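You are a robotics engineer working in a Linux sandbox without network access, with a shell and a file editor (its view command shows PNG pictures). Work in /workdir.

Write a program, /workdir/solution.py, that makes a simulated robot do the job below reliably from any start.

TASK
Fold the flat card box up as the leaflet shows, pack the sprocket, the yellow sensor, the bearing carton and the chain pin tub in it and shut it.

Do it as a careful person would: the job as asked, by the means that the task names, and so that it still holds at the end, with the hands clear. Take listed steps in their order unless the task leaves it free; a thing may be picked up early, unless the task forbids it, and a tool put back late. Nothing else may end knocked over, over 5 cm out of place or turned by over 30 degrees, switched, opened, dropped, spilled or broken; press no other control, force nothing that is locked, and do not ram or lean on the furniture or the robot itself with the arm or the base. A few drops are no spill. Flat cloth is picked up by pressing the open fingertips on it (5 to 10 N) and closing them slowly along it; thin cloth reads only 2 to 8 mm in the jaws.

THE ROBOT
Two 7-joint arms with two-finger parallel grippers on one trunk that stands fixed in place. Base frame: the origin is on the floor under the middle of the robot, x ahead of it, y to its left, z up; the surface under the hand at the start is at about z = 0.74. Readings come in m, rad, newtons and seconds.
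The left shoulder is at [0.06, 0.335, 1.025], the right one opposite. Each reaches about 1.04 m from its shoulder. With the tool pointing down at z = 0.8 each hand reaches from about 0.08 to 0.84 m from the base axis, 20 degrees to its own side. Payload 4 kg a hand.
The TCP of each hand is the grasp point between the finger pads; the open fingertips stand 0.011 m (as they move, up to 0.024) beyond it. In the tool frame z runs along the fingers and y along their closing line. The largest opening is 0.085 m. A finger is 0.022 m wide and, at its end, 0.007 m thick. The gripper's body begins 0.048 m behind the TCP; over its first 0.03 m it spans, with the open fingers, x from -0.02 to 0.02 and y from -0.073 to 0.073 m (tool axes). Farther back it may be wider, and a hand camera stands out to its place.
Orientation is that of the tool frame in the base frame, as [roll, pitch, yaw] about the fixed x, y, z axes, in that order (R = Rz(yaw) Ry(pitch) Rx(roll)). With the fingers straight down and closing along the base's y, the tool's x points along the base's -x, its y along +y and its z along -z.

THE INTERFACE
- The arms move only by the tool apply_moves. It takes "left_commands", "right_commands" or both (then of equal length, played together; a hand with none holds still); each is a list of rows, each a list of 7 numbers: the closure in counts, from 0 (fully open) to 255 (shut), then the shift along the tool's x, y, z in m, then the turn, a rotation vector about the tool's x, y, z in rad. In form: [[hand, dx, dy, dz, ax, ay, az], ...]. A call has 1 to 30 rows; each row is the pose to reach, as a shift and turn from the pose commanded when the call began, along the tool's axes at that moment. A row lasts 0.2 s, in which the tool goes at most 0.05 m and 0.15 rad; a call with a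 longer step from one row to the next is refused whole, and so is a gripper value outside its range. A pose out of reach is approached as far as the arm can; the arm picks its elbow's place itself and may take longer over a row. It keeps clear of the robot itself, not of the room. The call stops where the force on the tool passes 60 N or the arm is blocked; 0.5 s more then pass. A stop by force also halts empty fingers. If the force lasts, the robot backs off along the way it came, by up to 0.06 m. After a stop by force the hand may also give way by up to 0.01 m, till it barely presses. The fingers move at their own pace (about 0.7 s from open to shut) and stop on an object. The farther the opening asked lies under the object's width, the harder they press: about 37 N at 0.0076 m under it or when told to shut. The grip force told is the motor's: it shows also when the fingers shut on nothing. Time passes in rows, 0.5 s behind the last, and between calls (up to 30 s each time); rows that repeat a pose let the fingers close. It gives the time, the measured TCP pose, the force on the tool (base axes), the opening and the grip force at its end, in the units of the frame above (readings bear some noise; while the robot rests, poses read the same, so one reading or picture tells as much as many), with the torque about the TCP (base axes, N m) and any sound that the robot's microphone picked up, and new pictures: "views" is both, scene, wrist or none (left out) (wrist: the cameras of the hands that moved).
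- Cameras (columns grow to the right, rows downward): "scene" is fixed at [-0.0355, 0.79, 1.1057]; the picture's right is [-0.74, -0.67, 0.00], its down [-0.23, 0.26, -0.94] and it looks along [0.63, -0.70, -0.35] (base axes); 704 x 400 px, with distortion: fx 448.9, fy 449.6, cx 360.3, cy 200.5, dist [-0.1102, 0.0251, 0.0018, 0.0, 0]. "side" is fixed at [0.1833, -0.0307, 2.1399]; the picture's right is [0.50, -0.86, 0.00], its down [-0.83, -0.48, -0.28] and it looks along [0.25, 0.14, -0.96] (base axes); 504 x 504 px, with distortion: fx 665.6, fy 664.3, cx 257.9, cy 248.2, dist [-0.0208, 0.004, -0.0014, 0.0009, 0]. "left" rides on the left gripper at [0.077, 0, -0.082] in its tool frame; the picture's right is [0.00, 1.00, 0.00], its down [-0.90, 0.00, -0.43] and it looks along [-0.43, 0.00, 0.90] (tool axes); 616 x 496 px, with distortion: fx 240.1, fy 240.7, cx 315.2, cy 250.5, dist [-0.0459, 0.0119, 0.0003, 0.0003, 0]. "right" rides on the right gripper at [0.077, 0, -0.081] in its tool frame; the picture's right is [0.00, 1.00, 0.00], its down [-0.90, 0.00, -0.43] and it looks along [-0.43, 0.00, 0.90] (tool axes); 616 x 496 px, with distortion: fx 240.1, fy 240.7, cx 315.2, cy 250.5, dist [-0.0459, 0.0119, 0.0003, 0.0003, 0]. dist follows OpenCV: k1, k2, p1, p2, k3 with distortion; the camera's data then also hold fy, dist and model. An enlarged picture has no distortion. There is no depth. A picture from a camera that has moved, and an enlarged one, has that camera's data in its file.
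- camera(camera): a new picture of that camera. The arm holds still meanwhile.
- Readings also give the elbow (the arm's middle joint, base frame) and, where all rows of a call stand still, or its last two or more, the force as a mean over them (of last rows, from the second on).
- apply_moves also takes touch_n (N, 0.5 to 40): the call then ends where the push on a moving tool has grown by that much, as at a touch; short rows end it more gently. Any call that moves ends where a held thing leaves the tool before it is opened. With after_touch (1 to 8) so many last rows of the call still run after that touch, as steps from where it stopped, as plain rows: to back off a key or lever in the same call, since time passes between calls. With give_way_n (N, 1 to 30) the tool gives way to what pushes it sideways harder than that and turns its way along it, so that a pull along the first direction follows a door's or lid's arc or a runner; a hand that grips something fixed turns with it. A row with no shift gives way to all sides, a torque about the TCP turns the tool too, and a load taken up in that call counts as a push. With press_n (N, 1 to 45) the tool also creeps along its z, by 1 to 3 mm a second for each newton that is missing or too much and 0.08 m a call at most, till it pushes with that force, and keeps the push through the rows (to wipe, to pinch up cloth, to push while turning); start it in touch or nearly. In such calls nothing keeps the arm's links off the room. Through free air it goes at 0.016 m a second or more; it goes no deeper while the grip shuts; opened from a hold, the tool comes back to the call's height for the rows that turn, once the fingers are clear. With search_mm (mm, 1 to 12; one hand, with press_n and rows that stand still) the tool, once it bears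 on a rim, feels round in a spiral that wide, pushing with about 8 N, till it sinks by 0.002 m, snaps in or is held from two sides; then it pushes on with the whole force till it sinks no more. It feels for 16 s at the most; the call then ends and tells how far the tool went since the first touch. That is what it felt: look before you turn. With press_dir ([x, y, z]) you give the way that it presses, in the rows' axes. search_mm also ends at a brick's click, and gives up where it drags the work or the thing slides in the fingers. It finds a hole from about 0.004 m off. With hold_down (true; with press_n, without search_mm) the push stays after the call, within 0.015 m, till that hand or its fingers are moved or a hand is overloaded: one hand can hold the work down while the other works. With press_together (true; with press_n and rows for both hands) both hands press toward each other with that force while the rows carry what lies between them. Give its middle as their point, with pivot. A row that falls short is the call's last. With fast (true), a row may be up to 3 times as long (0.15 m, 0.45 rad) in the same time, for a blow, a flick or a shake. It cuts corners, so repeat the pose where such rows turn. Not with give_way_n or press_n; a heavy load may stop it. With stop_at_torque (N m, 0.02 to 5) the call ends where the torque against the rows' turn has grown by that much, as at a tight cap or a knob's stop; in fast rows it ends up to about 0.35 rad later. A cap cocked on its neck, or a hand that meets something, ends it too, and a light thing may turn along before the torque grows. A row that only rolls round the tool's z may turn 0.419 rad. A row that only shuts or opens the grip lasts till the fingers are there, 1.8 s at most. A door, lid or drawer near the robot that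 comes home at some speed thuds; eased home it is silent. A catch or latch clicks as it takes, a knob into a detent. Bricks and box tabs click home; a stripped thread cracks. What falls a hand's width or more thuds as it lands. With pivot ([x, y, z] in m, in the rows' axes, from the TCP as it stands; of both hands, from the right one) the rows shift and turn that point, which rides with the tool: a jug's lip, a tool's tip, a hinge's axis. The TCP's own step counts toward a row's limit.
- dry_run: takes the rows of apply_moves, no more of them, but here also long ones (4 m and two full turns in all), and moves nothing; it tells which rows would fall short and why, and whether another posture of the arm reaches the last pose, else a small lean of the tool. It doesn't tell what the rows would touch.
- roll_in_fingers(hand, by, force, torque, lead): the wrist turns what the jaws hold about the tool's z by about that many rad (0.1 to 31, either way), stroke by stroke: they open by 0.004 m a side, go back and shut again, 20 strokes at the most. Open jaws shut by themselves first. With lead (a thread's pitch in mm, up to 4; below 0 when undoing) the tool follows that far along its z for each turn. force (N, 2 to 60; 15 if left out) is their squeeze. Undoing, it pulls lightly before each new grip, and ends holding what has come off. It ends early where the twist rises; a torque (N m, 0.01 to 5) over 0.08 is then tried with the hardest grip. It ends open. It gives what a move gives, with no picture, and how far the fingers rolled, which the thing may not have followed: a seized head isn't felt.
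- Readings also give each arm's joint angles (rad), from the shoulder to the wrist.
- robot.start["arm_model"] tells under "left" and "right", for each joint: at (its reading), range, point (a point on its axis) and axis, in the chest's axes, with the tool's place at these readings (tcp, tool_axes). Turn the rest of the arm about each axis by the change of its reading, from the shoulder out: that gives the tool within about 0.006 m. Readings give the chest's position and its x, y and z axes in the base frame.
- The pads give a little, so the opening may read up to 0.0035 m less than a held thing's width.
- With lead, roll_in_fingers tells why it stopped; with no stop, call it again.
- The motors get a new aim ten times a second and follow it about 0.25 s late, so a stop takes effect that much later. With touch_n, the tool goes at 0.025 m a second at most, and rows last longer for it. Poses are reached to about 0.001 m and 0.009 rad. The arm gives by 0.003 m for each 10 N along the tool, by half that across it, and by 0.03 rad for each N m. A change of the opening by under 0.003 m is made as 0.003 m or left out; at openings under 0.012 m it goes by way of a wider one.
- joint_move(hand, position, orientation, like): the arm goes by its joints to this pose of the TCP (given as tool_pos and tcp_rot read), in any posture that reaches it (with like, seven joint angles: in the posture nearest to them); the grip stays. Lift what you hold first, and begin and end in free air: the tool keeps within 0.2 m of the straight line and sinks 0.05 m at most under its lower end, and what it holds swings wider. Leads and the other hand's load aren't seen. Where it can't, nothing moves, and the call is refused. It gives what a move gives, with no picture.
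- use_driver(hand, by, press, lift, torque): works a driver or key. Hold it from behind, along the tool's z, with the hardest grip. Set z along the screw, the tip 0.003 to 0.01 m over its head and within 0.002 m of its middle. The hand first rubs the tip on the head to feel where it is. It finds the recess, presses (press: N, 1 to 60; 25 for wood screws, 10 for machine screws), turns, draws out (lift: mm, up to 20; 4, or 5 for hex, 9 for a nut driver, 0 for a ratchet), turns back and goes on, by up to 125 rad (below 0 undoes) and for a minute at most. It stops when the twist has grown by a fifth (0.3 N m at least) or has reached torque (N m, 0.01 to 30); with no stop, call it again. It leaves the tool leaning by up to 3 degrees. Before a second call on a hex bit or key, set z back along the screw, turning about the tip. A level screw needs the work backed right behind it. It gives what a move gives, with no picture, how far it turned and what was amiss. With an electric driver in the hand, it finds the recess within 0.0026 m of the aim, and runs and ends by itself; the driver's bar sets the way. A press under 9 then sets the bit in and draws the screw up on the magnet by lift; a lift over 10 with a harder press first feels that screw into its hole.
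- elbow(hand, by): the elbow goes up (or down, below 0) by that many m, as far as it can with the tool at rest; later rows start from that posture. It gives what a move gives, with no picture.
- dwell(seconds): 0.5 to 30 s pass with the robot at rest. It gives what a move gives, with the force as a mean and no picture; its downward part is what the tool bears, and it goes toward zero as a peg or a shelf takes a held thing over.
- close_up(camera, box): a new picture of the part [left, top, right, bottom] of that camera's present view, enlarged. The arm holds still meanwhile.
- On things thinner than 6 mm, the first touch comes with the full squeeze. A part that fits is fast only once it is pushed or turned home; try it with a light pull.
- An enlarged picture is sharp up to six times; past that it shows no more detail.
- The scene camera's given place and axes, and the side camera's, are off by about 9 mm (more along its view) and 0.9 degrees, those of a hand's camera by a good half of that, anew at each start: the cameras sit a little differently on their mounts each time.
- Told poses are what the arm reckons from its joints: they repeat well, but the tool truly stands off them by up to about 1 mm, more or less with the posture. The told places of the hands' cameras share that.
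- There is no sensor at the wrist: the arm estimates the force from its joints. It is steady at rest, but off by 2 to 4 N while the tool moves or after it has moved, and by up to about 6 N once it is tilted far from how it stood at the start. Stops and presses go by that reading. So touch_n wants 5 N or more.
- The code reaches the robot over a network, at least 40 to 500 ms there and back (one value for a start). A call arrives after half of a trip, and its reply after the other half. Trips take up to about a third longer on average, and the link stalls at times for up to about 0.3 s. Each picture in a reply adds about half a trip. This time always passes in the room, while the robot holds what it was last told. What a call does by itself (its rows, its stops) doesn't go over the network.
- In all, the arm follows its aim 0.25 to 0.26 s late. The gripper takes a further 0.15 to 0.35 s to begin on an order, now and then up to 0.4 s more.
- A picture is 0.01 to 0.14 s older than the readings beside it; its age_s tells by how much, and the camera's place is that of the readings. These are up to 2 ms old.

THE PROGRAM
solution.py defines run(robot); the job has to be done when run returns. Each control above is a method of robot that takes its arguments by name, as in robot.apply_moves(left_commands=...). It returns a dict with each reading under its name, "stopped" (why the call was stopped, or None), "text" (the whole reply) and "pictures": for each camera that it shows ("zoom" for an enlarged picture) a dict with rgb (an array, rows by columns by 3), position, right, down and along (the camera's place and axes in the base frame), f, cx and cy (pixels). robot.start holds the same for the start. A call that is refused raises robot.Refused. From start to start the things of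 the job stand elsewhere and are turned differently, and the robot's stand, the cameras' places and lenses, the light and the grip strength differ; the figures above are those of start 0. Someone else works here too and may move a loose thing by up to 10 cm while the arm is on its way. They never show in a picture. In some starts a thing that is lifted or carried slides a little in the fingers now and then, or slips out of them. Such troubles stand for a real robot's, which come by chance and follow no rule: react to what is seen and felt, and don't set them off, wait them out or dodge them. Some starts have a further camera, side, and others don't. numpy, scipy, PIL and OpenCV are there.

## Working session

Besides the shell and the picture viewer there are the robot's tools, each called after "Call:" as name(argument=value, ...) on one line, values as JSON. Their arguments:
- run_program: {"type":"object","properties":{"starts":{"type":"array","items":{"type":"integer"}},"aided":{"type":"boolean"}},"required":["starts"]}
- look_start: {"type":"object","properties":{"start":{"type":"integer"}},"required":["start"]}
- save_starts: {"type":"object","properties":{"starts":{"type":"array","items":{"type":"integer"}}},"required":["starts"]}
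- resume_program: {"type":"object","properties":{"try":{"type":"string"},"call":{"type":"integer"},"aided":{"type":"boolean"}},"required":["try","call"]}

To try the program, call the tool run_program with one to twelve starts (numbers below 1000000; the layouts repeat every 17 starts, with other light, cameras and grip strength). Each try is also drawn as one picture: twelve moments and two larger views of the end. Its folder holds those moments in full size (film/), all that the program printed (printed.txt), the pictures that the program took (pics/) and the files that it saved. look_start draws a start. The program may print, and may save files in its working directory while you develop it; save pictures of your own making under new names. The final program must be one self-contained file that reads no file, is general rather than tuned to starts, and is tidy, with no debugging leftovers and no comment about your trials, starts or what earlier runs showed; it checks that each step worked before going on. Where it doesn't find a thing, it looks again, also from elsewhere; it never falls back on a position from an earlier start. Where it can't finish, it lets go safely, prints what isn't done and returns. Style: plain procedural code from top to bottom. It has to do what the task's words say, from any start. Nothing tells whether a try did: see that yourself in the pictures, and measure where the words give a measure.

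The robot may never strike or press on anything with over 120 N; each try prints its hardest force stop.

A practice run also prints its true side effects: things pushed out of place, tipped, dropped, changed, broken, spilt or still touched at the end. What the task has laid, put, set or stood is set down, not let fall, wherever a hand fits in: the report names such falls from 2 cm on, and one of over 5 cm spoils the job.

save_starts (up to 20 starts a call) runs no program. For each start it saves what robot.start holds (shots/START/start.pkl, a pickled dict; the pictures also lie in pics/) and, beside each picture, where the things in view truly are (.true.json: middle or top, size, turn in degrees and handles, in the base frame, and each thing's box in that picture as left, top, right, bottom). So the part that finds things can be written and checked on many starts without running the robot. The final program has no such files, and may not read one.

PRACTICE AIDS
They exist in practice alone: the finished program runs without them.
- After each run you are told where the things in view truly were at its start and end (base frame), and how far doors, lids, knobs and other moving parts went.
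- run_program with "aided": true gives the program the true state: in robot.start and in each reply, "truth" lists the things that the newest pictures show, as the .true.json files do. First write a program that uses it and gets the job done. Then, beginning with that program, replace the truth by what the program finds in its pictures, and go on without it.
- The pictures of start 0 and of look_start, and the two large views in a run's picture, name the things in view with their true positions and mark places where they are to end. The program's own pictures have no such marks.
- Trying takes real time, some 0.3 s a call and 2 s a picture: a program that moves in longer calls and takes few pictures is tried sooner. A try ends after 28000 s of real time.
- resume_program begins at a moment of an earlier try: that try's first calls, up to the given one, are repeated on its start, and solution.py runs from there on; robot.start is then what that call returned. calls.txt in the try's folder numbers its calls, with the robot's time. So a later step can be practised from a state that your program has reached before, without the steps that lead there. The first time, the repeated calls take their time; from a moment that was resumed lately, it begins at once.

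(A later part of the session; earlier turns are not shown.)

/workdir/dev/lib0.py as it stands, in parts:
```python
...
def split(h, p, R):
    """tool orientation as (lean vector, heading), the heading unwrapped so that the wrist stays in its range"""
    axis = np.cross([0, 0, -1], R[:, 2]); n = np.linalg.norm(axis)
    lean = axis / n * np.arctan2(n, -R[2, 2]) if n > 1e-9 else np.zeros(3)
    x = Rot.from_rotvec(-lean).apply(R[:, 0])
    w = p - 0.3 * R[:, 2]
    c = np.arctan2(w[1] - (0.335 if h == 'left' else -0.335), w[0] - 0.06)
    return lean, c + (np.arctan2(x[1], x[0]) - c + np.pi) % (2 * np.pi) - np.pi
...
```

View /workdir/tmp/lastin.png

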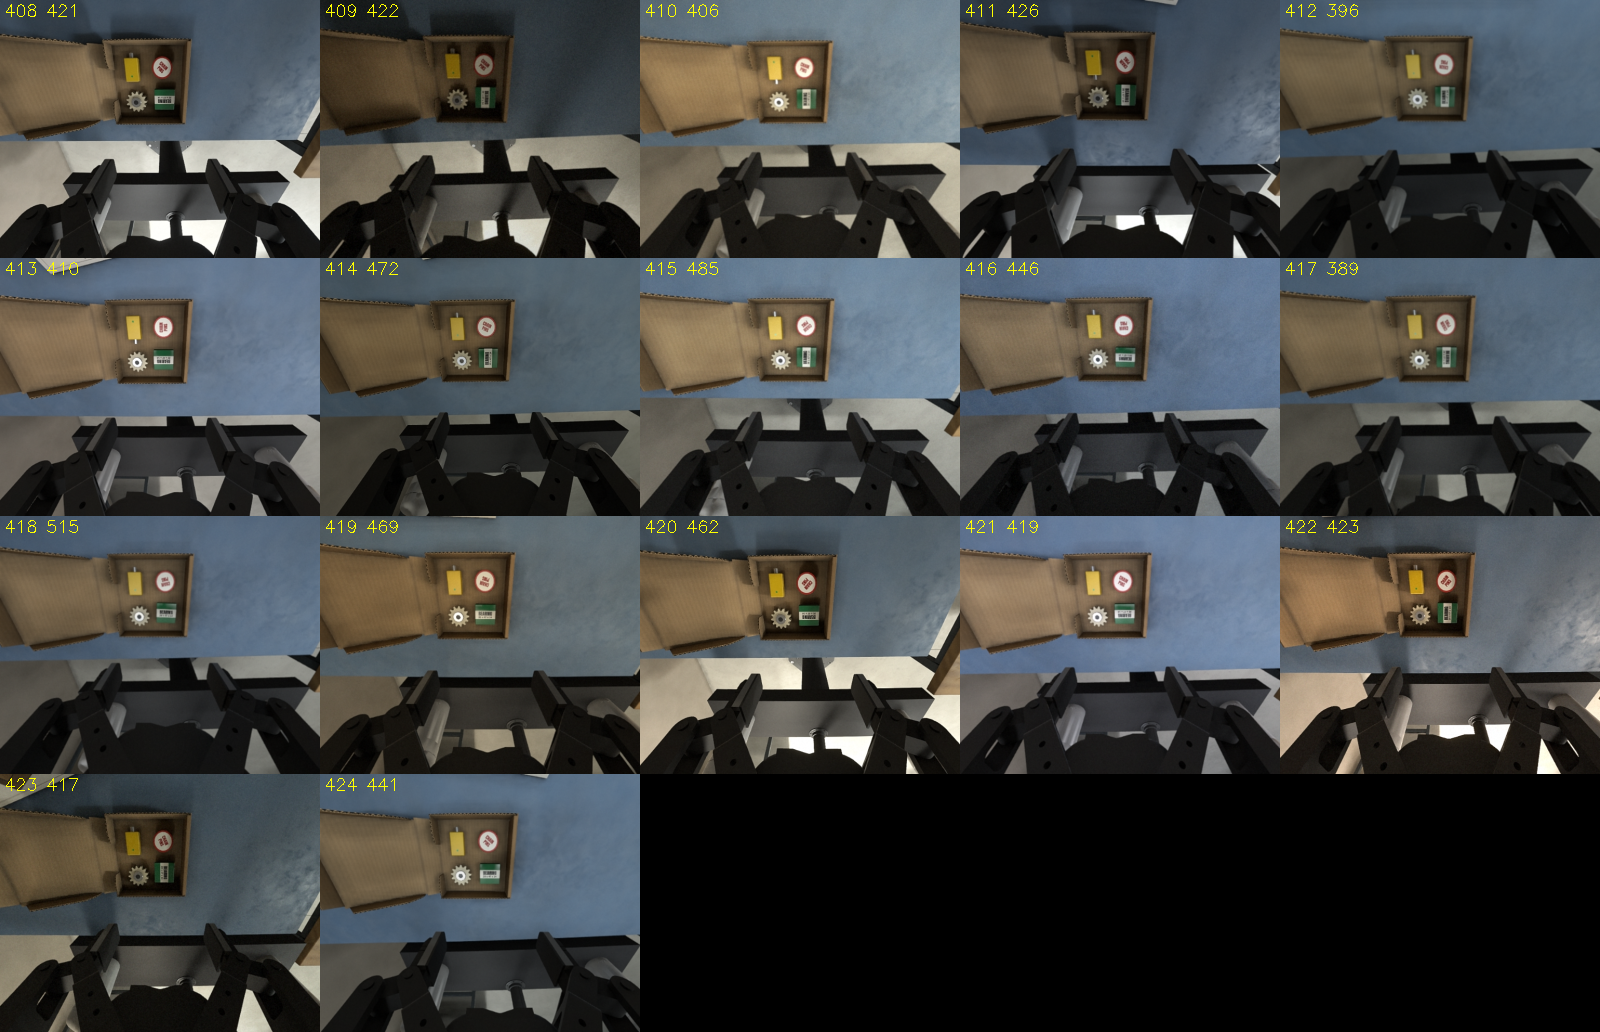

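```bash
cd /workdir && ls runs/107_start418/film | tail -5; cat > tmp/lastshut.py <<'E'
import glob,cv2,numpy as np,sys
ds=sorted(glob.glob('runs/106_start*'))+sorted(glob.glob('runs/107_start*'))
ims=[]
for d in ds:
    f=sorted(glob.glob(d+'/pics/*_left.png'))[-1]
    im=cv2.imread(f); im=cv2.resize(im,(320,258),interpolation=cv2.INTER_AREA)
    cv2.putText(im,d[-3:]+' '+f.split('/')[-1][:3],(4,16),0,0.55,(0,255,255),1); ims.append(im)
while len(ims)%5: ims.append(np.zeros_like(ims[0]))
cv2.imwrite('tmp/lastshut.png',np.vstack([np.hstack(ims[i:i+5]) for i in range(0,len(ims),5)]))
E
python3 tmp/lastshut.py; sed -n 1,420p solution.py
```

```text
07_454s.png
08_629s.png
09_802s.png
10_939s.png
11_1053s.png
"""Fold a flat card box, pack four parts in it and shut it.

Lengths are in mm and angles in degrees. Places are given in the box's frame: its origin is on
the table under the middle of the box's floor, v points to the lid, u to the right of that and z up.
A pose is (place of the TCP, rotation matrix, opening of the jaws) in the robot's base frame.
"""
import re

import cv2
import numpy as np
from scipy.optimize import least_squares
from scipy.spatial.transform import Rotation

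HANDS = ('left', 'right')
UP = np.array([0.0, 0.0, 1.0])
TABLE = 740.0
SHOULDER = {'left': np.array([60.0, 335.0, 1025.0]), 'right': np.array([60.0, -335.0, 1025.0])}
ARM_SPAN = (265, 690)   # nearest and farthest that the wrist is taken from the shoulder
HAND_LENGTH = 334       # from the wrist to the shut fingertips
OPEN = 85
CLEAR = 90              # height at which the fingertips pass over the walls

state = {}


# ---------------------------------------------------------------- geometry

def vec(*values):
    return np.array(values, float)


def sin(angle):
    return np.sin(np.radians(angle))


def cos(angle):
    return np.cos(np.radians(angle))


def heading(direction):
    return np.degrees(np.arctan2(direction[1], direction[0]))


def turn(axis, angle):
    return Rotation.from_rotvec(np.radians(angle) * np.asarray(axis, float)).as_matrix()


def set_frame(x, y, yaw):
    state['frame'] = vec(x, y, yaw)


def axes():
    return turn(UP, state['frame'][2])


def to_base(place):
    return vec(*state['frame'][:2], TABLE) + np.asarray(place, float) @ axes().T


def to_box(place, frame=None):
    x, y, yaw = state['frame'] if frame is None else frame
    return (np.asarray(place, float) - vec(x, y, TABLE)) @ turn(UP, yaw)


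def aim(spin=0.0, lean=0.0, toward=0.0):
    """Fingers down with the camera at heading `spin`, then leant so that the wrist goes to heading `toward`."""
    down = np.column_stack([[cos(spin), sin(spin), 0], [sin(spin), -cos(spin), 0], -UP])
    return turn([-sin(toward), cos(toward), 0], lean) @ down


def finger_length(opening):
    """How far the fingertips stand beyond the TCP."""
    return 24.0 - 0.935 * (56.94 - np.sqrt(57.15 ** 2 - (opening / 2 - 4.9) ** 2))


def tip(place, rotation, opening=0, pad=None):
    """The pose with the middle between the fingertips at `place`, or the tip of the pad that faces along `pad`."""
    side = 0 if pad is None else np.sign(rotation[:, 1] @ pad)
    offset = side * opening / 2 * rotation[:, 1] - finger_length(opening) * rotation[:, 2]
    return to_base(np.asarray(place, float) + offset), axes() @ rotation, opening


def reaching(hand, place, spin=0.0, frames=None):
    """An aim that leans toward or away from the hand's shoulder as far as it takes to reach `place`, in each of `frames`."""
    shoulders = np.array([to_box(SHOULDER[hand], frame) for frame in frames or [state['frame']]])

    def strain(rotation):
        spans = np.linalg.norm(place - HAND_LENGTH * rotation[:, 2] - shoulders, axis=1)
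        return max(0, ARM_SPAN[0] - spans.min(), spans.max() - ARM_SPAN[1])

    return min((aim(spin, lean, heading(shoulders.mean(0) - place)) for lean in sorted(range(-45, 46, 3), key=abs)), key=strain)


# ---------------------------------------------------------------- the arms

def call(control, **arguments):
    reply = getattr(state['robot'], control)(**arguments)
    if 'clock' in reply:
        state['reading'] = reply
    state['clicks'] += reply['text'].count('click')
    return reply


def gap(hand):
    return 1000 * state['reading'][hand + '_grip_width']


def measured(hand):
    reading = state['reading']
    return 1000 * vec(*reading[hand + '_tool_pos']), Rotation.from_euler('xyz', reading[hand + '_tcp_rot']).as_matrix()


def sync(hand):
    """Take the measured pose as the one from which the next rows count."""
    state[hand] = (*measured(hand), state[hand][2])


def fingertips(hand):
    place, rotation = measured(hand)
    return to_box(place + finger_length(state[hand][2]) * rotation[:, 2])


def shifted(hand, shift=(0, 0, 0), opening=None):
    place, rotation, present = state[hand]
    return place + axes() @ vec(*shift), rotation, present if opening is None else opening


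def lean_and_spin(hand, place, rotation):
    """Split a rotation so that the spin is counted from the arm's own heading and never winds the wrist up."""
    axis = np.cross(-UP, rotation[:, 2])
    lean = axis / max(np.linalg.norm(axis), 1e-9) * np.arctan2(np.linalg.norm(axis), -rotation[2, 2])
    spin = heading(Rotation.from_rotvec(-lean).apply(rotation[:, 0]))
    middle = heading(place - 300 * rotation[:, 2] - SHOULDER[hand])
    return lean, middle + (spin - middle + 180) % 360 - 180


def in_steps(hand, way, step):
    """Poses at most `step` and 8 degrees apart that take the fingertips straight through those of `way`."""
    start, poses = state[hand], []
    for end in way:
        (lean0, spin0), (lean1, spin1) = lean_and_spin(hand, *start[:2]), lean_and_spin(hand, *end[:2])
        tip0, tip1 = (pose[0] + 24 * pose[1][:, 2] for pose in (start, end))
        angle = np.hypot(np.degrees(np.linalg.norm(lean1 - lean0)), spin1 - spin0)
        count = max(1, int(np.ceil(max(np.linalg.norm(end[0] - start[0]) / step, angle / 7.8) - 1e-6)))
        for part in np.arange(1, count + 1) / count:
            lean, spin = lean0 + (lean1 - lean0) * part, spin0 + (spin1 - spin0) * part
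            rotation = Rotation.from_rotvec(lean).as_matrix() @ aim(spin)
            poses.append((tip0 + (tip1 - tip0) * part - 24 * rotation[:, 2], rotation, end[2]))
        start = end
    return poses


def play(poses, **options):
    """One call of apply_moves, with a list of poses for each hand that moves."""
    for hand in poses:
        start, frame, _ = state[hand]
        options[hand + '_commands'] = [
            [int(round(255 * (1 - min(opening, OPEN) / OPEN))), *(frame.T @ (place - start) / 1000).tolist(),
             *Rotation.from_matrix(frame.T @ rotation).as_rotvec().tolist()] for place, rotation, opening in poses[hand]]
    reply = call('apply_moves', views='none', **options)
    reply['short'] = 'out of reach' in reply['text']
    for hand in poses:
        state[hand] = poses[hand][-1]
        if reply['stopped'] or reply['short'] or 'press_n' in options:
            sync(hand)
    return reply


def move(hand, way, step=40, **options):
    """Take one hand through the poses of `way`. A stop ends the move only where a touch was asked for."""
    poses = in_steps(hand, way, step)
    while poses:
        part, poses = poses[:30], poses[30:]
        reply = play({hand: part}, **options)
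        stop = reply['stopped']
        if stop and 'held thing' in stop:
            row = int(re.search(r'row (\d+)', stop).group(1))
            poses = in_steps(hand, part[min(row, len(part) - 1):] + poses, 1.1 * step)
        elif stop and 'touch_n' in options:
            break
        elif stop or np.linalg.norm(state[hand][0] - part[-1][0]) > 15 and 'press_n' not in options:
            raise RuntimeError(f'the {hand} hand could not finish a move ({stop or "out of reach"})')
    return reply


def press(hand, force, direction, way, **options):
    """Follow `way` while the hand pushes along `direction`."""
    along = state[hand][1].T @ axes() @ direction
    return move(hand, way, press_n=force, press_dir=along.tolist(), **options)


def grip(hand, opening):
    move(hand, [shifted(hand, opening=opening)])


def wait(seconds):
    call('dwell', seconds=seconds)


def rise(hand, height=CLEAR):
    """Go straight up. A hand that has been pressing is aimed deeper than it stands, so this may take two moves."""
    for _ in range(2):
        lack = height - fingertips(hand)[2]
        if lack > 5:
            play({hand: in_steps(hand, [shifted(hand, lack * UP)], 40)})
            sync(hand)


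def get_ready():
    """Bring both arms into a posture from which the wrists can spin either way."""
    stands = {'left': ([0.42, 0.25, 1.0], [0.18, 0.2, -0.04, 1.79, 0.01, 1.15, -0.22]),
              'right': ([0.42, -0.2, 1.0], [0.3, 0.23, -0.06, 1.75, 0.01, 1.16, -0.36])}
    leftward = measured('left')[0][1] + measured('right')[0][1] > 0
    for hand in HANDS[::-1] if leftward else HANDS:
        call('joint_move', hand=hand, position=stands[hand][0], orientation=[np.pi, 0, 0], like=stands[hand][1])
        sync(hand)


def begin(robot):
    state.clear()
    state.update(robot=robot, reading=robot.start, mount={hand: np.zeros(6) for hand in HANDS},
                 angles={}, loose=set(), parts={}, packed=set(), clicks=0)
    set_frame(0, 0, 0)
    for hand in HANDS:
        state[hand] = (*measured(hand), OPEN)


# ---------------------------------------------------------------- the box and the parts

CARD = 3.0


def mirrored(half):
    return half + [(-u, v) for u, v in half[::-1]]


def panels():
    """The blank as it lies flat: for each panel its parent, a point on its crease, the way out from there and its outline."""
    found = {
        'floor': (None, (0, 0), (0, 1), mirrored([(91.5, 91.5), (91.5, -91.5)])),
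        'front wall': ('floor', (0, -91.5), (0, -1), mirrored([(93, -91.5), (93, -139.3)])),
        'wall top': ('front wall', (0, -139.3), (0, -1), mirrored([(88.5, -139.3), (88.5, -146.3)])),
        'inner wall': ('wall top', (0, -146.3), (0, -1), mirrored(
            [(88.5, -146.3), (86, -191.5), (67, -191.5), (65, -194.5), (34, -194.5), (32, -191.5)])),
        'back wall': ('floor', (0, 91.5), (0, 1), mirrored([(93, 91.5), (93, 139.5)])),
        'lid': ('back wall', (0, 139.5), (0, 1), mirrored([(87.5, 139.5), (87.5, 310)])),
        'tuck': ('lid', (0, 310), (0, 1), mirrored([(82, 310), (72, 350)]))}
    for side, sign in (('near', -1), ('far', 1)):
        for name, parent, crease, out, outline in (
                ('side', 'floor', (91.5, 0), (1, 0), [(91.5, -88), (139.5, -88), (139.5, 88), (91.5, 88)]),
                ('front ear', side + ' side', (0, -88), (0, -1), [(94.5, -88), (137.5, -88), (137.5, -127), (128, -147), (94.5, -147)]),
                ('back ear', side + ' side', (0, 88), (0, 1), [(94.5, 88), (137.5, 88), (137.5, 123), (128, 143), (94.5, 143)]),
                ('wing', 'lid', (87, 0), (1, 0),
                 [(87, 145.5), (95, 147.5), (103, 152.5), (111, 161), (119, 174), (127, 189), (127, 288.5), (87, 305.5)])):
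            found[f'{side} {name}'] = (parent, (sign * crease[0], crease[1]), (sign * out[0], out[1]),
                                       [(sign * u, v) for u, v in outline])
    return {name: (parent, vec(*crease, CARD / 2), vec(*out, 0), np.array([(u, v, CARD / 2) for u, v in outline]))
            for name, (parent, crease, out, outline) in found.items()}


PANELS = panels()

# width, length and height of each part, and whether it is round
PARTS = {'sprocket': (52, 52, 24, True), 'yellow sensor': (32, 62, 21, False),
         'bearing carton': (52, 52, 20, False), 'chain pin tub': (48, 48, 27, True)}


def folded(angles):
    """The rotation and shift of each panel when the creases are bent by `angles`."""
    placed = {}
    for name, (parent, crease, out, _) in PANELS.items():
        rotation, shift = placed.get(parent, (np.eye(3), np.zeros(3)))
        bend = turn(np.cross(out, UP), angles[name]) if angles.get(name) else np.eye(3)
        placed[name] = rotation @ bend, shift + rotation @ (crease - bend @ crease)
    return placed


# ---------------------------------------------------------------- seeing

def look(hand):
    """A picture from a hand's camera, free of distortion and with its colours taken relative to the table's."""
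    picture = call('camera', camera=hand)['pictures'][hand]
    lens = np.array([[picture['f'], 0, picture['cx']], [0, picture.get('fy', picture['f']), picture['cy']], [0, 0, 1]])
    rgb = cv2.undistort(np.ascontiguousarray(picture['rgb']), lens, vec(*picture.get('dist', [0] * 5)))
    rgb = cv2.GaussianBlur(rgb.astype(np.float32), (0, 0), 0.8) + 4
    warmth = np.log(rgb[..., 0] / rgb[..., 2])
    lit = (rgb.mean(2) > 35) & (rgb[..., 1] < rgb[..., 2] * 1.2)
    bluest = lit & (warmth < np.percentile(warmth[lit], 10) + 0.15)
    rgb /= np.median(rgb[bluest], axis=0)
    return {'hand': hand, 'lens': lens, 'rgb': rgb, 'shows': colours(rgb), 'place': 1000 * vec(*picture['position']),
            'axes': np.column_stack([picture['right'], picture['down'], picture['along']])}


def colours(rgb):
    """Masks of what the pixels show."""
    red, green, blue = np.moveaxis(np.log(np.maximum(rgb, 0.01)), -1, 0)
    warmth, tint, light = red - blue, green - (red + blue) / 2, rgb.mean(-1)
    return {'table': (abs(warmth) < 0.17) & (abs(tint) < 0.07) & (light > 0.3),
            'card': (abs(warmth - 0.8) < 0.18) & (abs(tint - 0.04) < 0.1) & (light > 0.25),
            'brown': (warmth > 0.62) & (abs(tint + 0.07 - 0.15 * warmth) < 0.1),
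            'yellow': (warmth > 0.9) & (tint > 0.17),
            'green': (warmth < 0.55) & (tint > 0.12) & (light > 0.25),
            'red': (warmth > 0.6) & (tint < -0.12),
            'cream': (abs(warmth - 0.5) < 0.12) & (abs(tint - 0.04) < 0.07) & (light > 1.1)}


def camera(view):
    """The camera's place and axes in the box's frame, with the error of its mount taken out."""
    mount = state['mount'][view['hand']]
    return to_box(view['place'] + view['axes'] @ mount[:3]), axes().T @ view['axes'] @ turn(mount[3:], 1)


def project(view, points):
    place, frame = camera(view)
    seen = (points - place) @ frame
    return (seen / np.maximum(seen[..., 2:], 10) @ view['lens'].T)[..., :2]


def sample(image, pixels):
    return cv2.remap(image, pixels.astype(np.float32), None, cv2.INTER_LINEAR)


def ground(xs, ys, height=0.0):
    """A level grid of places in the base frame, one row for each x, given in the box's frame."""
    x, y = np.meshgrid(xs, ys, indexing='ij')
    return to_box(np.stack([x, y, np.full(x.shape, TABLE + height)], axis=-1))


def silhouette(view, angles, names=PANELS):
    """The pixels that the named panels cover when the creases are bent by `angles`."""
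    covered = np.zeros(view['rgb'].shape[:2], np.uint8)
    placed = folded(angles)
    for name in names:
        rotation, shift = placed[name]
        for face in (-CARD / 2, CARD / 2):
            pixels = project(view, (PANELS[name][3] + face * UP) @ rotation.T + shift)
            cv2.fillPoly(covered, [np.round(16 * pixels).astype(np.int32)], 1, shift=4)
    return covered


def edge_points(view, span):
    """Points on the box's outline, each with the pixel up to `span` away where card is seen to meet table."""
    eye = camera(view)[0]
    covered = silhouette(view, state['angles']).astype(np.float32)
    offsets = np.arange(-span - 5, span + 3.1, 0.5)
    found = []
    for name, (rotation, shift) in folded(state['angles']).items():
        corners = PANELS[name][3]
        points, normals = [], []
        for start, end in zip(corners, np.roll(corners, -1, axis=0)):
            count = int(np.linalg.norm(end - start) / 8)
            normal = np.cross(end - start, UP) / np.linalg.norm(end - start)
            points += [start + (end - start) * (k + 0.5) / count for k in range(count)]
            normals += [normal * np.sign(normal @ (start - corners.mean(0)))] * count
        points, normals = np.array(points), np.array(normals)
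        to_eye = (eye - shift) @ rotation - points
        points[:, 2] += CARD / 2 * np.sign(to_eye[:, 2]) * ((to_eye * normals).sum(1) < 0)
        pixels, outer, ahead = (project(view, (points + step) @ rotation.T + shift) for step in (0, normals, np.cross(normals, UP)))
        across = (ahead - pixels)[:, ::-1] * [1, -1]
        across *= np.sign(((outer - pixels) * across).sum(1, keepdims=True)) / (np.linalg.norm(across, axis=1, keepdims=True) + 1e-9)
        profile = sample(view['rgb'], pixels[:, None] + offsets[:, None] * across[:, None])
        shows, warmth = colours(profile), profile[..., 0] - profile[..., 2]
        drop = (warmth[:, 8:-8] - warmth[:, 12:-4]) * ((shows['card'][:, :-16] | shows['card'][:, 4:-12]) & shows['table'][:, 16:])
        best = drop.argmax(1)
        weight = drop ** 4 * (abs(np.arange(drop.shape[1]) - best[:, None]) < 4)
        offset = weight @ offsets[10:-6] / (weight.sum(1) + 1e-12)
        good = (drop.max(1) > 0.08) & (sample(covered, (pixels + 3 * across)[None])[0] == 0)
        if good.any():
            found.append((name, points[good], across[good], (pixels + offset[:, None] * across)[good]))
    return found


def fit(views, creases=(), spans=(8, 4, 3), mount=None):
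    """Shift the box's model, bend the named creases and correct a camera's mount till the outline matches the pictures.

    Returns how many points of the outline agree.
    """
    start = vec(*state['frame'], *(state['angles'].get(name, 0) for name in creases), *(state['mount'][mount] if mount else ()))
    doubt = vec(10, 10, 3, *[5] * len(creases), *([4, 4, 4, 0.5, 0.5, 0.5] if mount else ()))

    def misses(change, edges):
        values = start + change
        set_frame(*values[:3])
        state['angles'].update(zip(creases, values[3:]))
        if mount:
            state['mount'][mount] = values[-6:]
        placed = folded(state['angles'])
        return np.concatenate([[]] + [((project(view, points @ placed[name][0].T + placed[name][1]) - pixels) * across).sum(1)
                                      for view, (name, points, across, pixels) in edges])

    def costs(change, edges, scale):
        miss = misses(change, edges) / scale
        return np.concatenate([change / doubt, scale * np.sign(miss) * np.sqrt(np.log1p(miss ** 2))])

    change = np.zeros(len(start))
    for span in spans:
        edges = [(view, edge) for view in views for edge in edge_points(view, span)]
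        change = least_squares(costs, change, args=(edges, span / 4), x_scale=doubt, max_nfev=12).x
        agreeing = int((abs(misses(change, edges)) < 1.5).sum())
    return agreeing


def overlap(view, angles):
    """How much more card than table the box covers in a picture when the creases are bent by `angles`."""
    covered = silhouette(view, angles) > 0
    return int(view['shows']['card'][covered].sum()) - int(view['shows']['table'][covered].sum())


def likeliest_angle(view, crease, angles):
    return float(max(angles, key=lambda angle: overlap(view, {**state['angles'], crease: angle})))


def map_of(views, xs, ys):
    """How often each cell of a grid on the table is seen as card and as bare table."""
    seen = [colours(sample(view['rgb'], project(view, ground(xs, ys)))) for view in views]
    return sum(shows['card'] * 1 for shows in seen), sum(shows['table'] * 1 for shows in seen)


def find_box(views):
    """Search the whole table for the box, set the frame on it and tell whether it was found."""
```

View /workdir/tmp/lastshut.png

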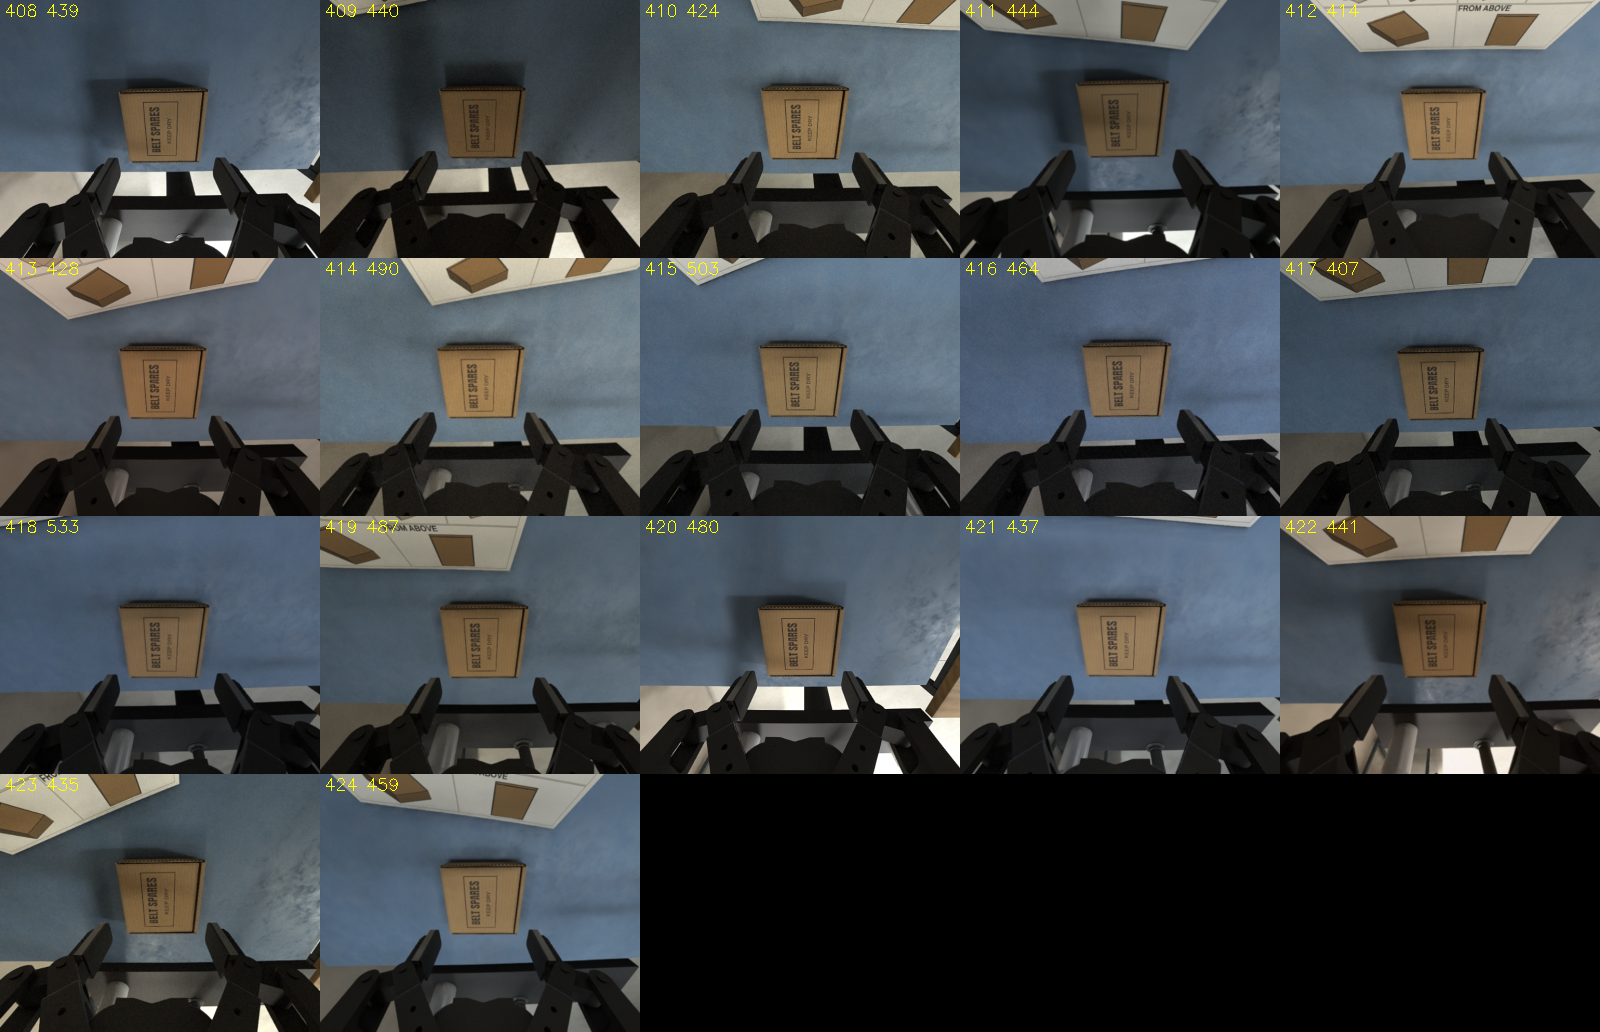

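```bash
cd /workdir && sed -n 420,840p solution.py
```

```text
    """Search the whole table for the box, set the frame on it and tell whether it was found."""
    cell = 5
    xs, ys = np.arange(-200, 1300, cell), np.arange(-900, 1200, cell)
    card, table = map_of(views, xs, ys)
    gain = np.sign(card - table).astype(np.float32)
    outlines = [PANELS[name][3] @ rotation.T + shift for name, (rotation, shift) in folded(state['angles']).items()]
    matches = []
    for yaw in state['frame'][2] + np.arange(-42, 43, 3) if state['angles'] else range(-180, 180, 3):
        shape = np.zeros((161, 161), np.uint8)
        for outline in outlines:
            cv2.fillPoly(shape, [np.round((outline @ turn(UP, yaw).T)[:, 1::-1] / cell + 80).astype(np.int32)], 1)
        template = 2.0 * shape - cv2.dilate(shape, np.ones((9, 9), np.uint8))
        _, score, _, (column, row) = cv2.minMaxLoc(cv2.matchTemplate(gain, template.astype(np.float32), cv2.TM_CCORR))
        matches.append((score / abs(template).sum(), xs[row + 80], ys[column + 80], yaw))
    score, x, y, yaw = max(matches)

    def fitness(frame):
        set_frame(*frame)
        return sum(overlap(view, state['angles']) for view in views)

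    set_frame(*max(((x - shift * sin(yaw), y + shift * cos(yaw), yaw) for shift in range(-160, 161, 5)), key=fitness))
    return score > 0.4 and fit(views, spans=(10, 6)) > 40


def misplaced(view):
    """Whether the picture shows table where the box's firm panels should be."""
    covered = cv2.erode(silhouette(view, state['angles'], set(PANELS) - state['loose']), np.ones((5, 5), np.uint8))
    table = cv2.erode(view['shows']['table'].astype(np.uint8), np.ones((5, 5), np.uint8))
    return (covered & table).sum() > 0.015 * covered.sum()


def find_parts(view):
    """The parts in a picture: for each its place in the base frame, its yaw, its two sides and how slanted the view of it is.

    Parts that touch each other are a heap, which counts as one big part where it is seen from straight above.
    """
    eye = to_base(camera(view)[0])
    xs, ys = (np.arange(-450, 450, 1.5) + middle for middle in eye[:2])
    pixels = project(view, ground(xs, ys, 13))
    shows = colours(sample(view['rgb'], pixels))
    box = sample(cv2.dilate(silhouette(view, state['angles']), np.ones((9, 9), np.uint8)), pixels) > 0
    things = (~shows['table'] & ~(shows['brown'] & box)).astype(np.uint8)
    things = cv2.morphologyEx(things, cv2.MORPH_OPEN, cv2.getStructuringElement(cv2.MORPH_ELLIPSE, (3, 3)))
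    found = {}
    for contour in cv2.findContours(things, cv2.RETR_LIST, cv2.CHAIN_APPROX_NONE)[0]:
        if not 1100 < cv2.contourArea(contour) * 1.5 ** 2 < 9000:
            continue
        blob = cv2.drawContours(np.zeros_like(things), [contour], 0, 1, -1)
        blob = cv2.morphologyEx(blob, cv2.MORPH_OPEN, np.ones((7, 7), np.uint8)) > 0
        if blob.sum() < 400:
            continue
        share = {colour: shows[colour][blob].mean() for colour in shows}
        name = ('yellow sensor' if share['yellow'] > 0.3 else 'chain pin tub' if share['red'] > 0.08 else
                'bearing carton' if share['green'] > 0.08 else 'sprocket' if share['cream'] > 0.2 else None)
        rows, columns = np.nonzero(blob)
        cells = np.column_stack([xs[rows], ys[columns]]).astype(np.float32)
        middle, sides, yaw = cv2.minAreaRect(cells)
        slant = np.linalg.norm(middle - eye[:2]) / (eye[2] - TABLE)
        if name and max(sides) < (150 if slant < 0.3 else 90):
            found[name] = (vec(*middle, TABLE), yaw if sides[0] < sides[1] else yaw + 90, np.sort(sides), slant)
    return found


# ---------------------------------------------------------------- looking round

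TRIES = 4
ODD = 1.33   # a part whose outline is off by this factor does not lie flat and free
XS, YS = np.arange(100, 1000, 5), np.arange(-700, 900, 5)


def overhead(x, y, height, spin=0, lean=0):
    """The pose of an open hand over a place given in the base frame."""
    return tip(to_box([x, y, TABLE + height]), axes().T @ aim(spin, lean, 180), OPEN)


def stand_aside(hand):
    rise(hand, 250 if state['angles'].get('back wall', 0) > 10 else CLEAR)
    move(hand, [overhead(400, 480 if hand == 'left' else -250, 250)])


def note_parts(views):
    """Keep the straightest sighting of each part and return the names of those seen."""
    sightings = sorted((item for view in views for item in find_parts(view).items()), key=lambda item: -item[1][-1])
    state['parts'].update(sightings)
    return {name for name, _ in sightings}


def survey(hands, wanted):
    """Look over the table from above, and again from other places till the box and the wanted parts are found."""
    for hand in hands:
        stand_aside(hand)
    for shift in (0, 70, -70):
        views = []
        for x, lean in ((330, 0), (570, 10)):
            for hand in hands:
                y = (300 if hand == 'left' else -180) + shift
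                move(hand, [overhead(x - shift / 2, y, 280 - abs(shift) / 2, lean=lean)])
                views.append(look(hand))
        if (len(hands) == 1 or find_box(views)) and note_parts(views) >= set(wanted):
            for hand in hands:
                stand_aside(hand)
            return views
    raise RuntimeError('the box or a part cannot be found')


def calibrate(hand, views):
    """Find how a hand's camera sits on its mount, from pictures of the blank taken with the wrist spun both ways."""
    views = [view for view in views if view['hand'] == hand]
    middle = to_base([0, 70 if hand == 'left' else -10, 0])
    for spin, shift in ((0, (-40, 0)), (80, (0, -40)), (-75, (0, 50))):
        reach = middle[:2] + shift - SHOULDER[hand][:2]
        x, y = SHOULDER[hand][:2] + reach * min(1, 640 / np.linalg.norm(reach))
        move(hand, [overhead(x, y, 150, spin)])
        views.append(look(hand))
    state['mount'][hand] = np.zeros(6)
    return fit(views, spans=(14, 8, 4, 3), mount=hand) > 120 and not any(misplaced(view) for view in views)


def inspect(hand, v, *creases, u=-45, height=205):
    """Look down on the box from over `v`, find where it stands and measure the named creases.

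    Returns False if the box had gone elsewhere and had to be sought.
    """
    rise(hand)
    move(hand, [tip([u, v, height], aim(), OPEN)])
    view = state['view'] = look(hand)
    state['loose'] |= set(creases)
    for spans in ((8, 4), (4, 3)):
        for crease in creases:
            state['angles'][crease] = likeliest_angle(view, crease, range(0, 112, 4))
        agreeing = fit([view], sorted(state['loose']), spans)
    if agreeing > 20 and not misplaced(view):
        return True
    survey(HANDS, ())
    return False


def free_room(views):
    """For each cell of the table's map, how far it is from the table's edge and from things that are not of the job."""
    card, table = map_of(views, XS, YS)
    bare = cv2.morphologyEx((table > card).astype(np.uint8), cv2.MORPH_OPEN, np.ones((5, 5), np.uint8))
    cells = ground(XS, YS)
    ours = over_blank(cells, 15)
    for place, *_ in state['parts'].values():
        ours |= np.linalg.norm(cells - to_box(place), axis=-1) < 55
    labels = cv2.connectedComponents(bare | ours)[1]
    largest = bare & (labels == np.bincount(labels[bare > 0]).argmax())
    top = cv2.fillConvexPoly(np.zeros_like(bare), cv2.convexHull(cv2.findNonZero(largest)), 1)
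    free = cv2.morphologyEx(top & (bare | ours), cv2.MORPH_CLOSE, np.ones((5, 5), np.uint8))
    return 5 * cv2.distanceTransform(np.pad(free, 1), cv2.DIST_L2, 5)[1:-1, 1:-1]


def room_at(room, places):
    return room[np.searchsorted(XS[:-1], places[..., 0]), np.searchsorted(YS[:-1], places[..., 1])]


def over_blank(places, margin):
    """Whether places in the box's frame lie within `margin` of the rectangle round the flat blank."""
    return (abs(places[..., 0]) < 140 + margin) & (abs(places[..., 1] - 78) < 273 + margin)


# ---------------------------------------------------------------- moving the parts

def in_box(place):
    return abs(place[:2]).max() < 88


def carrying_height():
    """High enough for a part that has slid down in the fingers to clear the walls, or else the other parts."""
    return 77 if state['angles'] else 50


def holds(name):
    return state['right'][2] == 0 and gap('right') > 18 and any(abs(gap('right') - size) < 9 for size in PARTS[name][:3])


def clearance(name, points):
    """How far `points` round a part keep from the other parts and from the walls."""
    side = 1 if in_box(to_box(state['parts'][name][0])) else -1
    room = [np.linalg.norm(point - to_box(state['parts'][each][0])) - 30 for point in points for each in PARTS if each != name]
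    return min(room + [side * (88 - abs(point).max()) for point in points if state['angles']])


def fingers(place, spin, size):
    """Where the two open fingers come down beside a part."""
    return [place + side * (size / 2 + 15) * vec(-sin(spin), cos(spin), 0) for side in (-1, 1)]


def grasp(name):
    """The part's place, the spin that keeps the jaws level and clear of its neighbours and the walls, and its size in the jaws."""
    width, length, _, is_round = PARTS[name]
    place, yaw, *_ = state['parts'][name]
    place, across = to_box(place), yaw - state['frame'][2] + 90
    choices = [(across + turned, length if turned % 180 else width)
               for turned in range(-540, 540, 15 if is_round else 90) if -70 <= across + turned < 110]

    def merit(choice):
        spin, size = choice
        return min(clearance(name, fingers(place, spin, size)), 20) - abs(spin) / 30 - size / 4 - 30 * abs(reaching('right', place, spin)[2, 1])

    return place, *max(choices, key=merit)


def grasp_pose(name, place, spin, height, opening):
    """The pose in which the jaws, once they are on the part, hold it deep and with its foot at `height` over `place`."""
    width = PARTS[name][0]
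    rotation = reaching('right', vec(*place[:2], 0), spin)
    corner = 11 * abs(rotation[2, 0]) + (width / 2 + 7) * abs(rotation[2, 1])
    return *tip([*place[:2], height + corner + 1], rotation, width)[:2], opening


def look_down(place):
    rise('right')
    move('right', [tip(place + [-50, 0, 170], reaching('right', place + 170 * UP), OPEN)])
    return look('right')


def proportions(name):
    """A part's two sides as they were last seen, over those of the part lying flat and free."""
    return state['parts'][name][2] / PARTS[name][:2]


def oddness(name):
    return max(proportions(name).max(), 1 / proportions(name).min())


def brush(name):
    """Draw the shut fingers across a part, toward where there is room.

    They go low across one end of a heap, rise along a part that stands on edge to tip it over,
    and otherwise pass just over a flat part, which takes off one that lies on top of it.
    """
    hand = 'right'
    place, yaw, (narrow, long), _ = state['parts'][name]
    place, spin = to_box(place), (yaw - state['frame'][2] + 160) % 180 - 70
    along, across = vec(cos(spin), sin(spin), 0), vec(-sin(spin), cos(spin), 0)
    strokes = [[place + end * max(0, long / 2 - 30) * along + way * distance * across for distance in (-narrow / 2 - 12, 30, 60)]
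               for end in (-1, 1) for way in (-1, 1)]
    start, stop, _ = max(strokes, key=lambda stroke: min(clearance(name, stroke), room_at(state['room'], to_base(stroke[-1])) - 40))
    heights = vec(10, 10) if long > 85 else vec(29, 29) if proportions(name).min() > 0.8 else vec(0.6, 1.1) * PARTS[name][:2]
    (first, last), rotation = heights + CARD * in_box(place), reaching(hand, place, spin)
    move(hand, [tip(start + z * UP, rotation) for z in (CLEAR, 60, 60, 60)])
    if not move(hand, [tip(start + first * UP, rotation)], touch_n=8)['stopped']:
        move(hand, [tip(stop + last * UP, rotation)], touch_n=10)


def drag_free(name):
    """If the fingers have little room round a part, press on its top and drag it to where they have more."""
    hand = 'right'
    place, spin, size = grasp(name)
    shifts = [distance * vec(cos(angle), sin(angle), 0) for distance in (20, 40) for angle in range(0, 360, 30)]
    shifts = [np.zeros(3)] + [shift for shift in shifts if room_at(state['room'], to_base(place + shift)) > 45]
    around = np.array(fingers(place, spin, size) + fingers(place, spin + 90, size))
    shift = max(shifts, key=lambda each: min(15, clearance(name, around + each)))
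    if shift.any():
        rotation = reaching(hand, place, spin)
        move(hand, [tip(place + z * UP, rotation) for z in (CLEAR, 60, 60, 60)])
        if move(hand, [tip(place + 10 * UP, rotation)], touch_n=7)['stopped']:
            press(hand, 9, -UP, [shifted(hand)] * 4 + [shifted(hand, shift)], step=6)
        note_parts([look_down(place + shift)])


def settle():
    """Look at every part, and brush over the oddest one till none stands on edge or hides another."""
    for _ in range(TRIES):
        seen = note_parts(survey(['right'], ()) + [look_down(to_box(state['parts'][name][0])) for name in PARTS])
        if not seen or len(seen) == len(PARTS) and max(map(oddness, seen)) < ODD:
            return
        brush(max(sorted(seen), key=oddness))


def approach(name):
    """Bring the open right hand over a part, wherever it is now."""
    hand = 'right'
    for _ in range(2 * TRIES):
        place, spin, _ = grasp(name)
        rise(hand, 70)
        for pose in (grasp_pose(name, place, spin, 72, OPEN), tip(place + [-40, 0, 190], reaching(hand, place + 190 * UP), OPEN)):
            move(hand, [pose])
            if name in note_parts([look(hand)]):
                if np.linalg.norm(grasp(name)[0] - place) < 10:
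                    return
                break
        else:
            settle()
            survey([hand], [name])
    raise RuntimeError(f'the {name} cannot be found')


def pick(name, place, spin, size):
    """Take a part and lift it. Tells whether the right hand holds it."""
    hand = 'right'
    low = 54 if state['angles'] else 36
    move(hand, [grasp_pose(name, place, spin, height, size + 20) for height in (72, low, low)])
    if move(hand, [grasp_pose(name, place, spin, CARD * in_box(place), size + 20)], touch_n=8)['stopped']:
        return False
    grip(hand, 0)
    if holds(name):
        move(hand, [shifted(hand, carrying_height() * UP)], step=25)
    return holds(name)


def put(name, place, spin):
    """Take the held part to `place` and lower it by touch. Tells whether it got down.

    It goes into the box straight across the front wall, so that it is over a wall as little as can be.
    """
    hand, floor = 'right', CARD * in_box(place)
    here = fingertips(hand)
    entry = [(here[0], min(here[1], -135)), (place[0], -135)] if in_box(place) and not in_box(here) else []
    move(hand, [grasp_pose(name, point, spin, max(here[2], carrying_height()), 0) for point in entry + [place]], step=25)
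    if not holds(name):
        return False
    move(hand, [grasp_pose(name, place, spin, floor, 0)], step=4, touch_n=7)
    state['parts'][name] = (to_base(place), *state['parts'][name][1:])
    return holds(name) and fingertips(hand)[2] < floor + PARTS[name][2] + 4


def carry(name, spot, spin):
    """Move a part to `spot`, or back if something is in the way there. Tells whether it was set down and is seen on the spot."""
    hand = 'right'
    approach(name)
    origin, first_spin, size = grasp(name)
    arrived = pick(name, origin, first_spin, size) and put(name, spot, spin)
    if not arrived and holds(name):
        move(hand, [shifted(hand, 60 * UP)], step=25)
        put(name, origin, first_spin)
    grip(hand, max(size, gap(hand)) + 9)
    if not (name in note_parts([look_down(spot)]) and arrived and oddness(name) < ODD):
        print(f'The {name} was missed, slipped or does not lie right; looking again.')
        settle()
    if not arrived:
        drag_free(name)
    return arrived and np.linalg.norm(to_box(state['parts'][name][0]) - spot) < 12


# ---------------------------------------------------------------- making room

def work_place(room):
    """Where the blank is to lie, square to the robot: on the table, off the leaflet and in reach of both hands."""
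    middles = np.stack(np.meshgrid(np.arange(400, 600, 5), np.arange(0, 200, 5), [TABLE]), axis=-1).reshape(-1, 3)
    corners = [(-135, -147), (-135, 143), (-125, 290), (0, -200), (165, -147), (165, 0), (165, 143), (150, 235), (135, 290), (80, 350)]
    cramped = sum(np.maximum(0, 20 - room_at(room, middles + [u, v, 0])) for u, v in corners)
    spans = [np.linalg.norm(middles + [u, v, HAND_LENGTH] - SHOULDER[hand], axis=1)
             for hand, u, v in (('left', -146, 235), ('left', 157, 10), ('right', 120, -35))]
    strain = np.maximum(0, np.maximum(ARM_SPAN[0] - 10 - np.min(spans, axis=0), np.max(spans, axis=0) - ARM_SPAN[1]))
    cost = cramped + 3 * strain + np.linalg.norm(middles - [480, 130, TABLE], axis=1) / 10
    return vec(*middles[cost.argmin(), :2], 0)


def slide_path(goal):
    """The frames that the blank goes through: first a turn about its middle, then straight to `goal`."""
    middle, yaw = to_base([0, 78, 0])[:2], state['frame'][2]
    frames = [vec(*(middle - 78 * vec(-sin(angle), cos(angle))), angle) for angle in np.linspace(yaw, goal[2], 2 + int(abs(yaw - goal[2]) / 3))]
    return frames + list(np.linspace(frames[-1], goal, 2 + int(np.linalg.norm(goal - frames[-1]) / 12)))


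def in_the_way(places, goal, margin=0):
    """Whether parts at these places in the base frame would be met by the sliding blank or by the hands that fold it."""
    def within(frame, distance):
        return over_blank(to_box(places, frame), distance + margin)

    return np.any([within(frame, 45) for frame in slide_path(goal)] + [within(goal, 75)], axis=0)


def clear_parts(room, goal):
    """Set the parts that are in the way aside, each on the nearest free spot."""
    cells = to_base(ground(XS, YS))
    reach = np.linalg.norm(cells[..., :2] - SHOULDER['right'][:2], axis=-1)
    for _ in range(len(PARTS) + TRIES):
        blocking = [name for name in PARTS if in_the_way(state['parts'][name][0], goal)]
        if not blocking:
            return
        name = min(blocking, key=lambda each: state['parts'][each][0][1])
        spacing = np.min([np.linalg.norm(cells - state['parts'][other][0], axis=-1) for other in PARTS if other != name], axis=0)
        cost = np.linalg.norm(cells - state['parts'][name][0], axis=-1) + 20 * np.maximum(0, 100 - spacing)
        cost[(room < 55) | (reach < 290) | (reach > 660) | in_the_way(cells, goal, 20)] = np.inf
        if np.isinf(cost).all():
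            raise RuntimeError(f'there is no free spot for the {name}')
        carry(name, to_box(cells.reshape(-1, 3)[cost.argmin()]), 0)
    raise RuntimeError('the parts could not be cleared away from the blank')


def slide_blank(room, goal):
    """Press the two ends of the blank, where the table bears them, and slide it toward `goal`."""
    ends = {'left': (235,), 'right': (-10,)} if state['angles'] else {'left': (325, 290, 250, 200), 'right': (-160, -115, -60)}
    path, touches = slide_path(goal), {}
    for hand in HANDS:
        spot = max((vec(u, v, 0) for v in ends[hand] for u in (0, 55, -55)), key=lambda end: min(20, room_at(room, to_base(end))))
        rotation = reaching(hand, spot, frames=path)
        touches[hand] = spot + (11 * abs(rotation[2, 0]) + 6 * abs(rotation[2, 1]) - 3.5) * UP, rotation
        rise(hand)
        move(hand, [tip(spot + CLEAR * UP, rotation), tip(spot + 18 * UP, rotation)])
    for hand in HANDS:
        move(hand, [tip(*touches[hand])], step=5)
    poses = {hand: [] for hand in HANDS}
    for frame in path:
        set_frame(*frame)
        for hand in HANDS:
            poses[hand].append(tip(*touches[hand]))
    for first in range(0, len(path), 30):
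        reply = play({hand: poses[hand][first:first + 30] for hand in HANDS})
        if reply['stopped'] or reply['short']:
            break
    for hand in HANDS:
        rise(hand)


def bring_into_place():
    """Clear the parts away and slide the card to the work place."""
    room, goal = state['room'], state['goal']
    for _ in range(2 * TRIES):
        clear_parts(room, goal)
        if (abs(state['frame'] - goal) < (6, 12, 2)).all():
            return
        slide_blank(room, goal)
        inspect('right', -20)
    raise RuntimeError('the card could not be slid into place')


def make_room():
```

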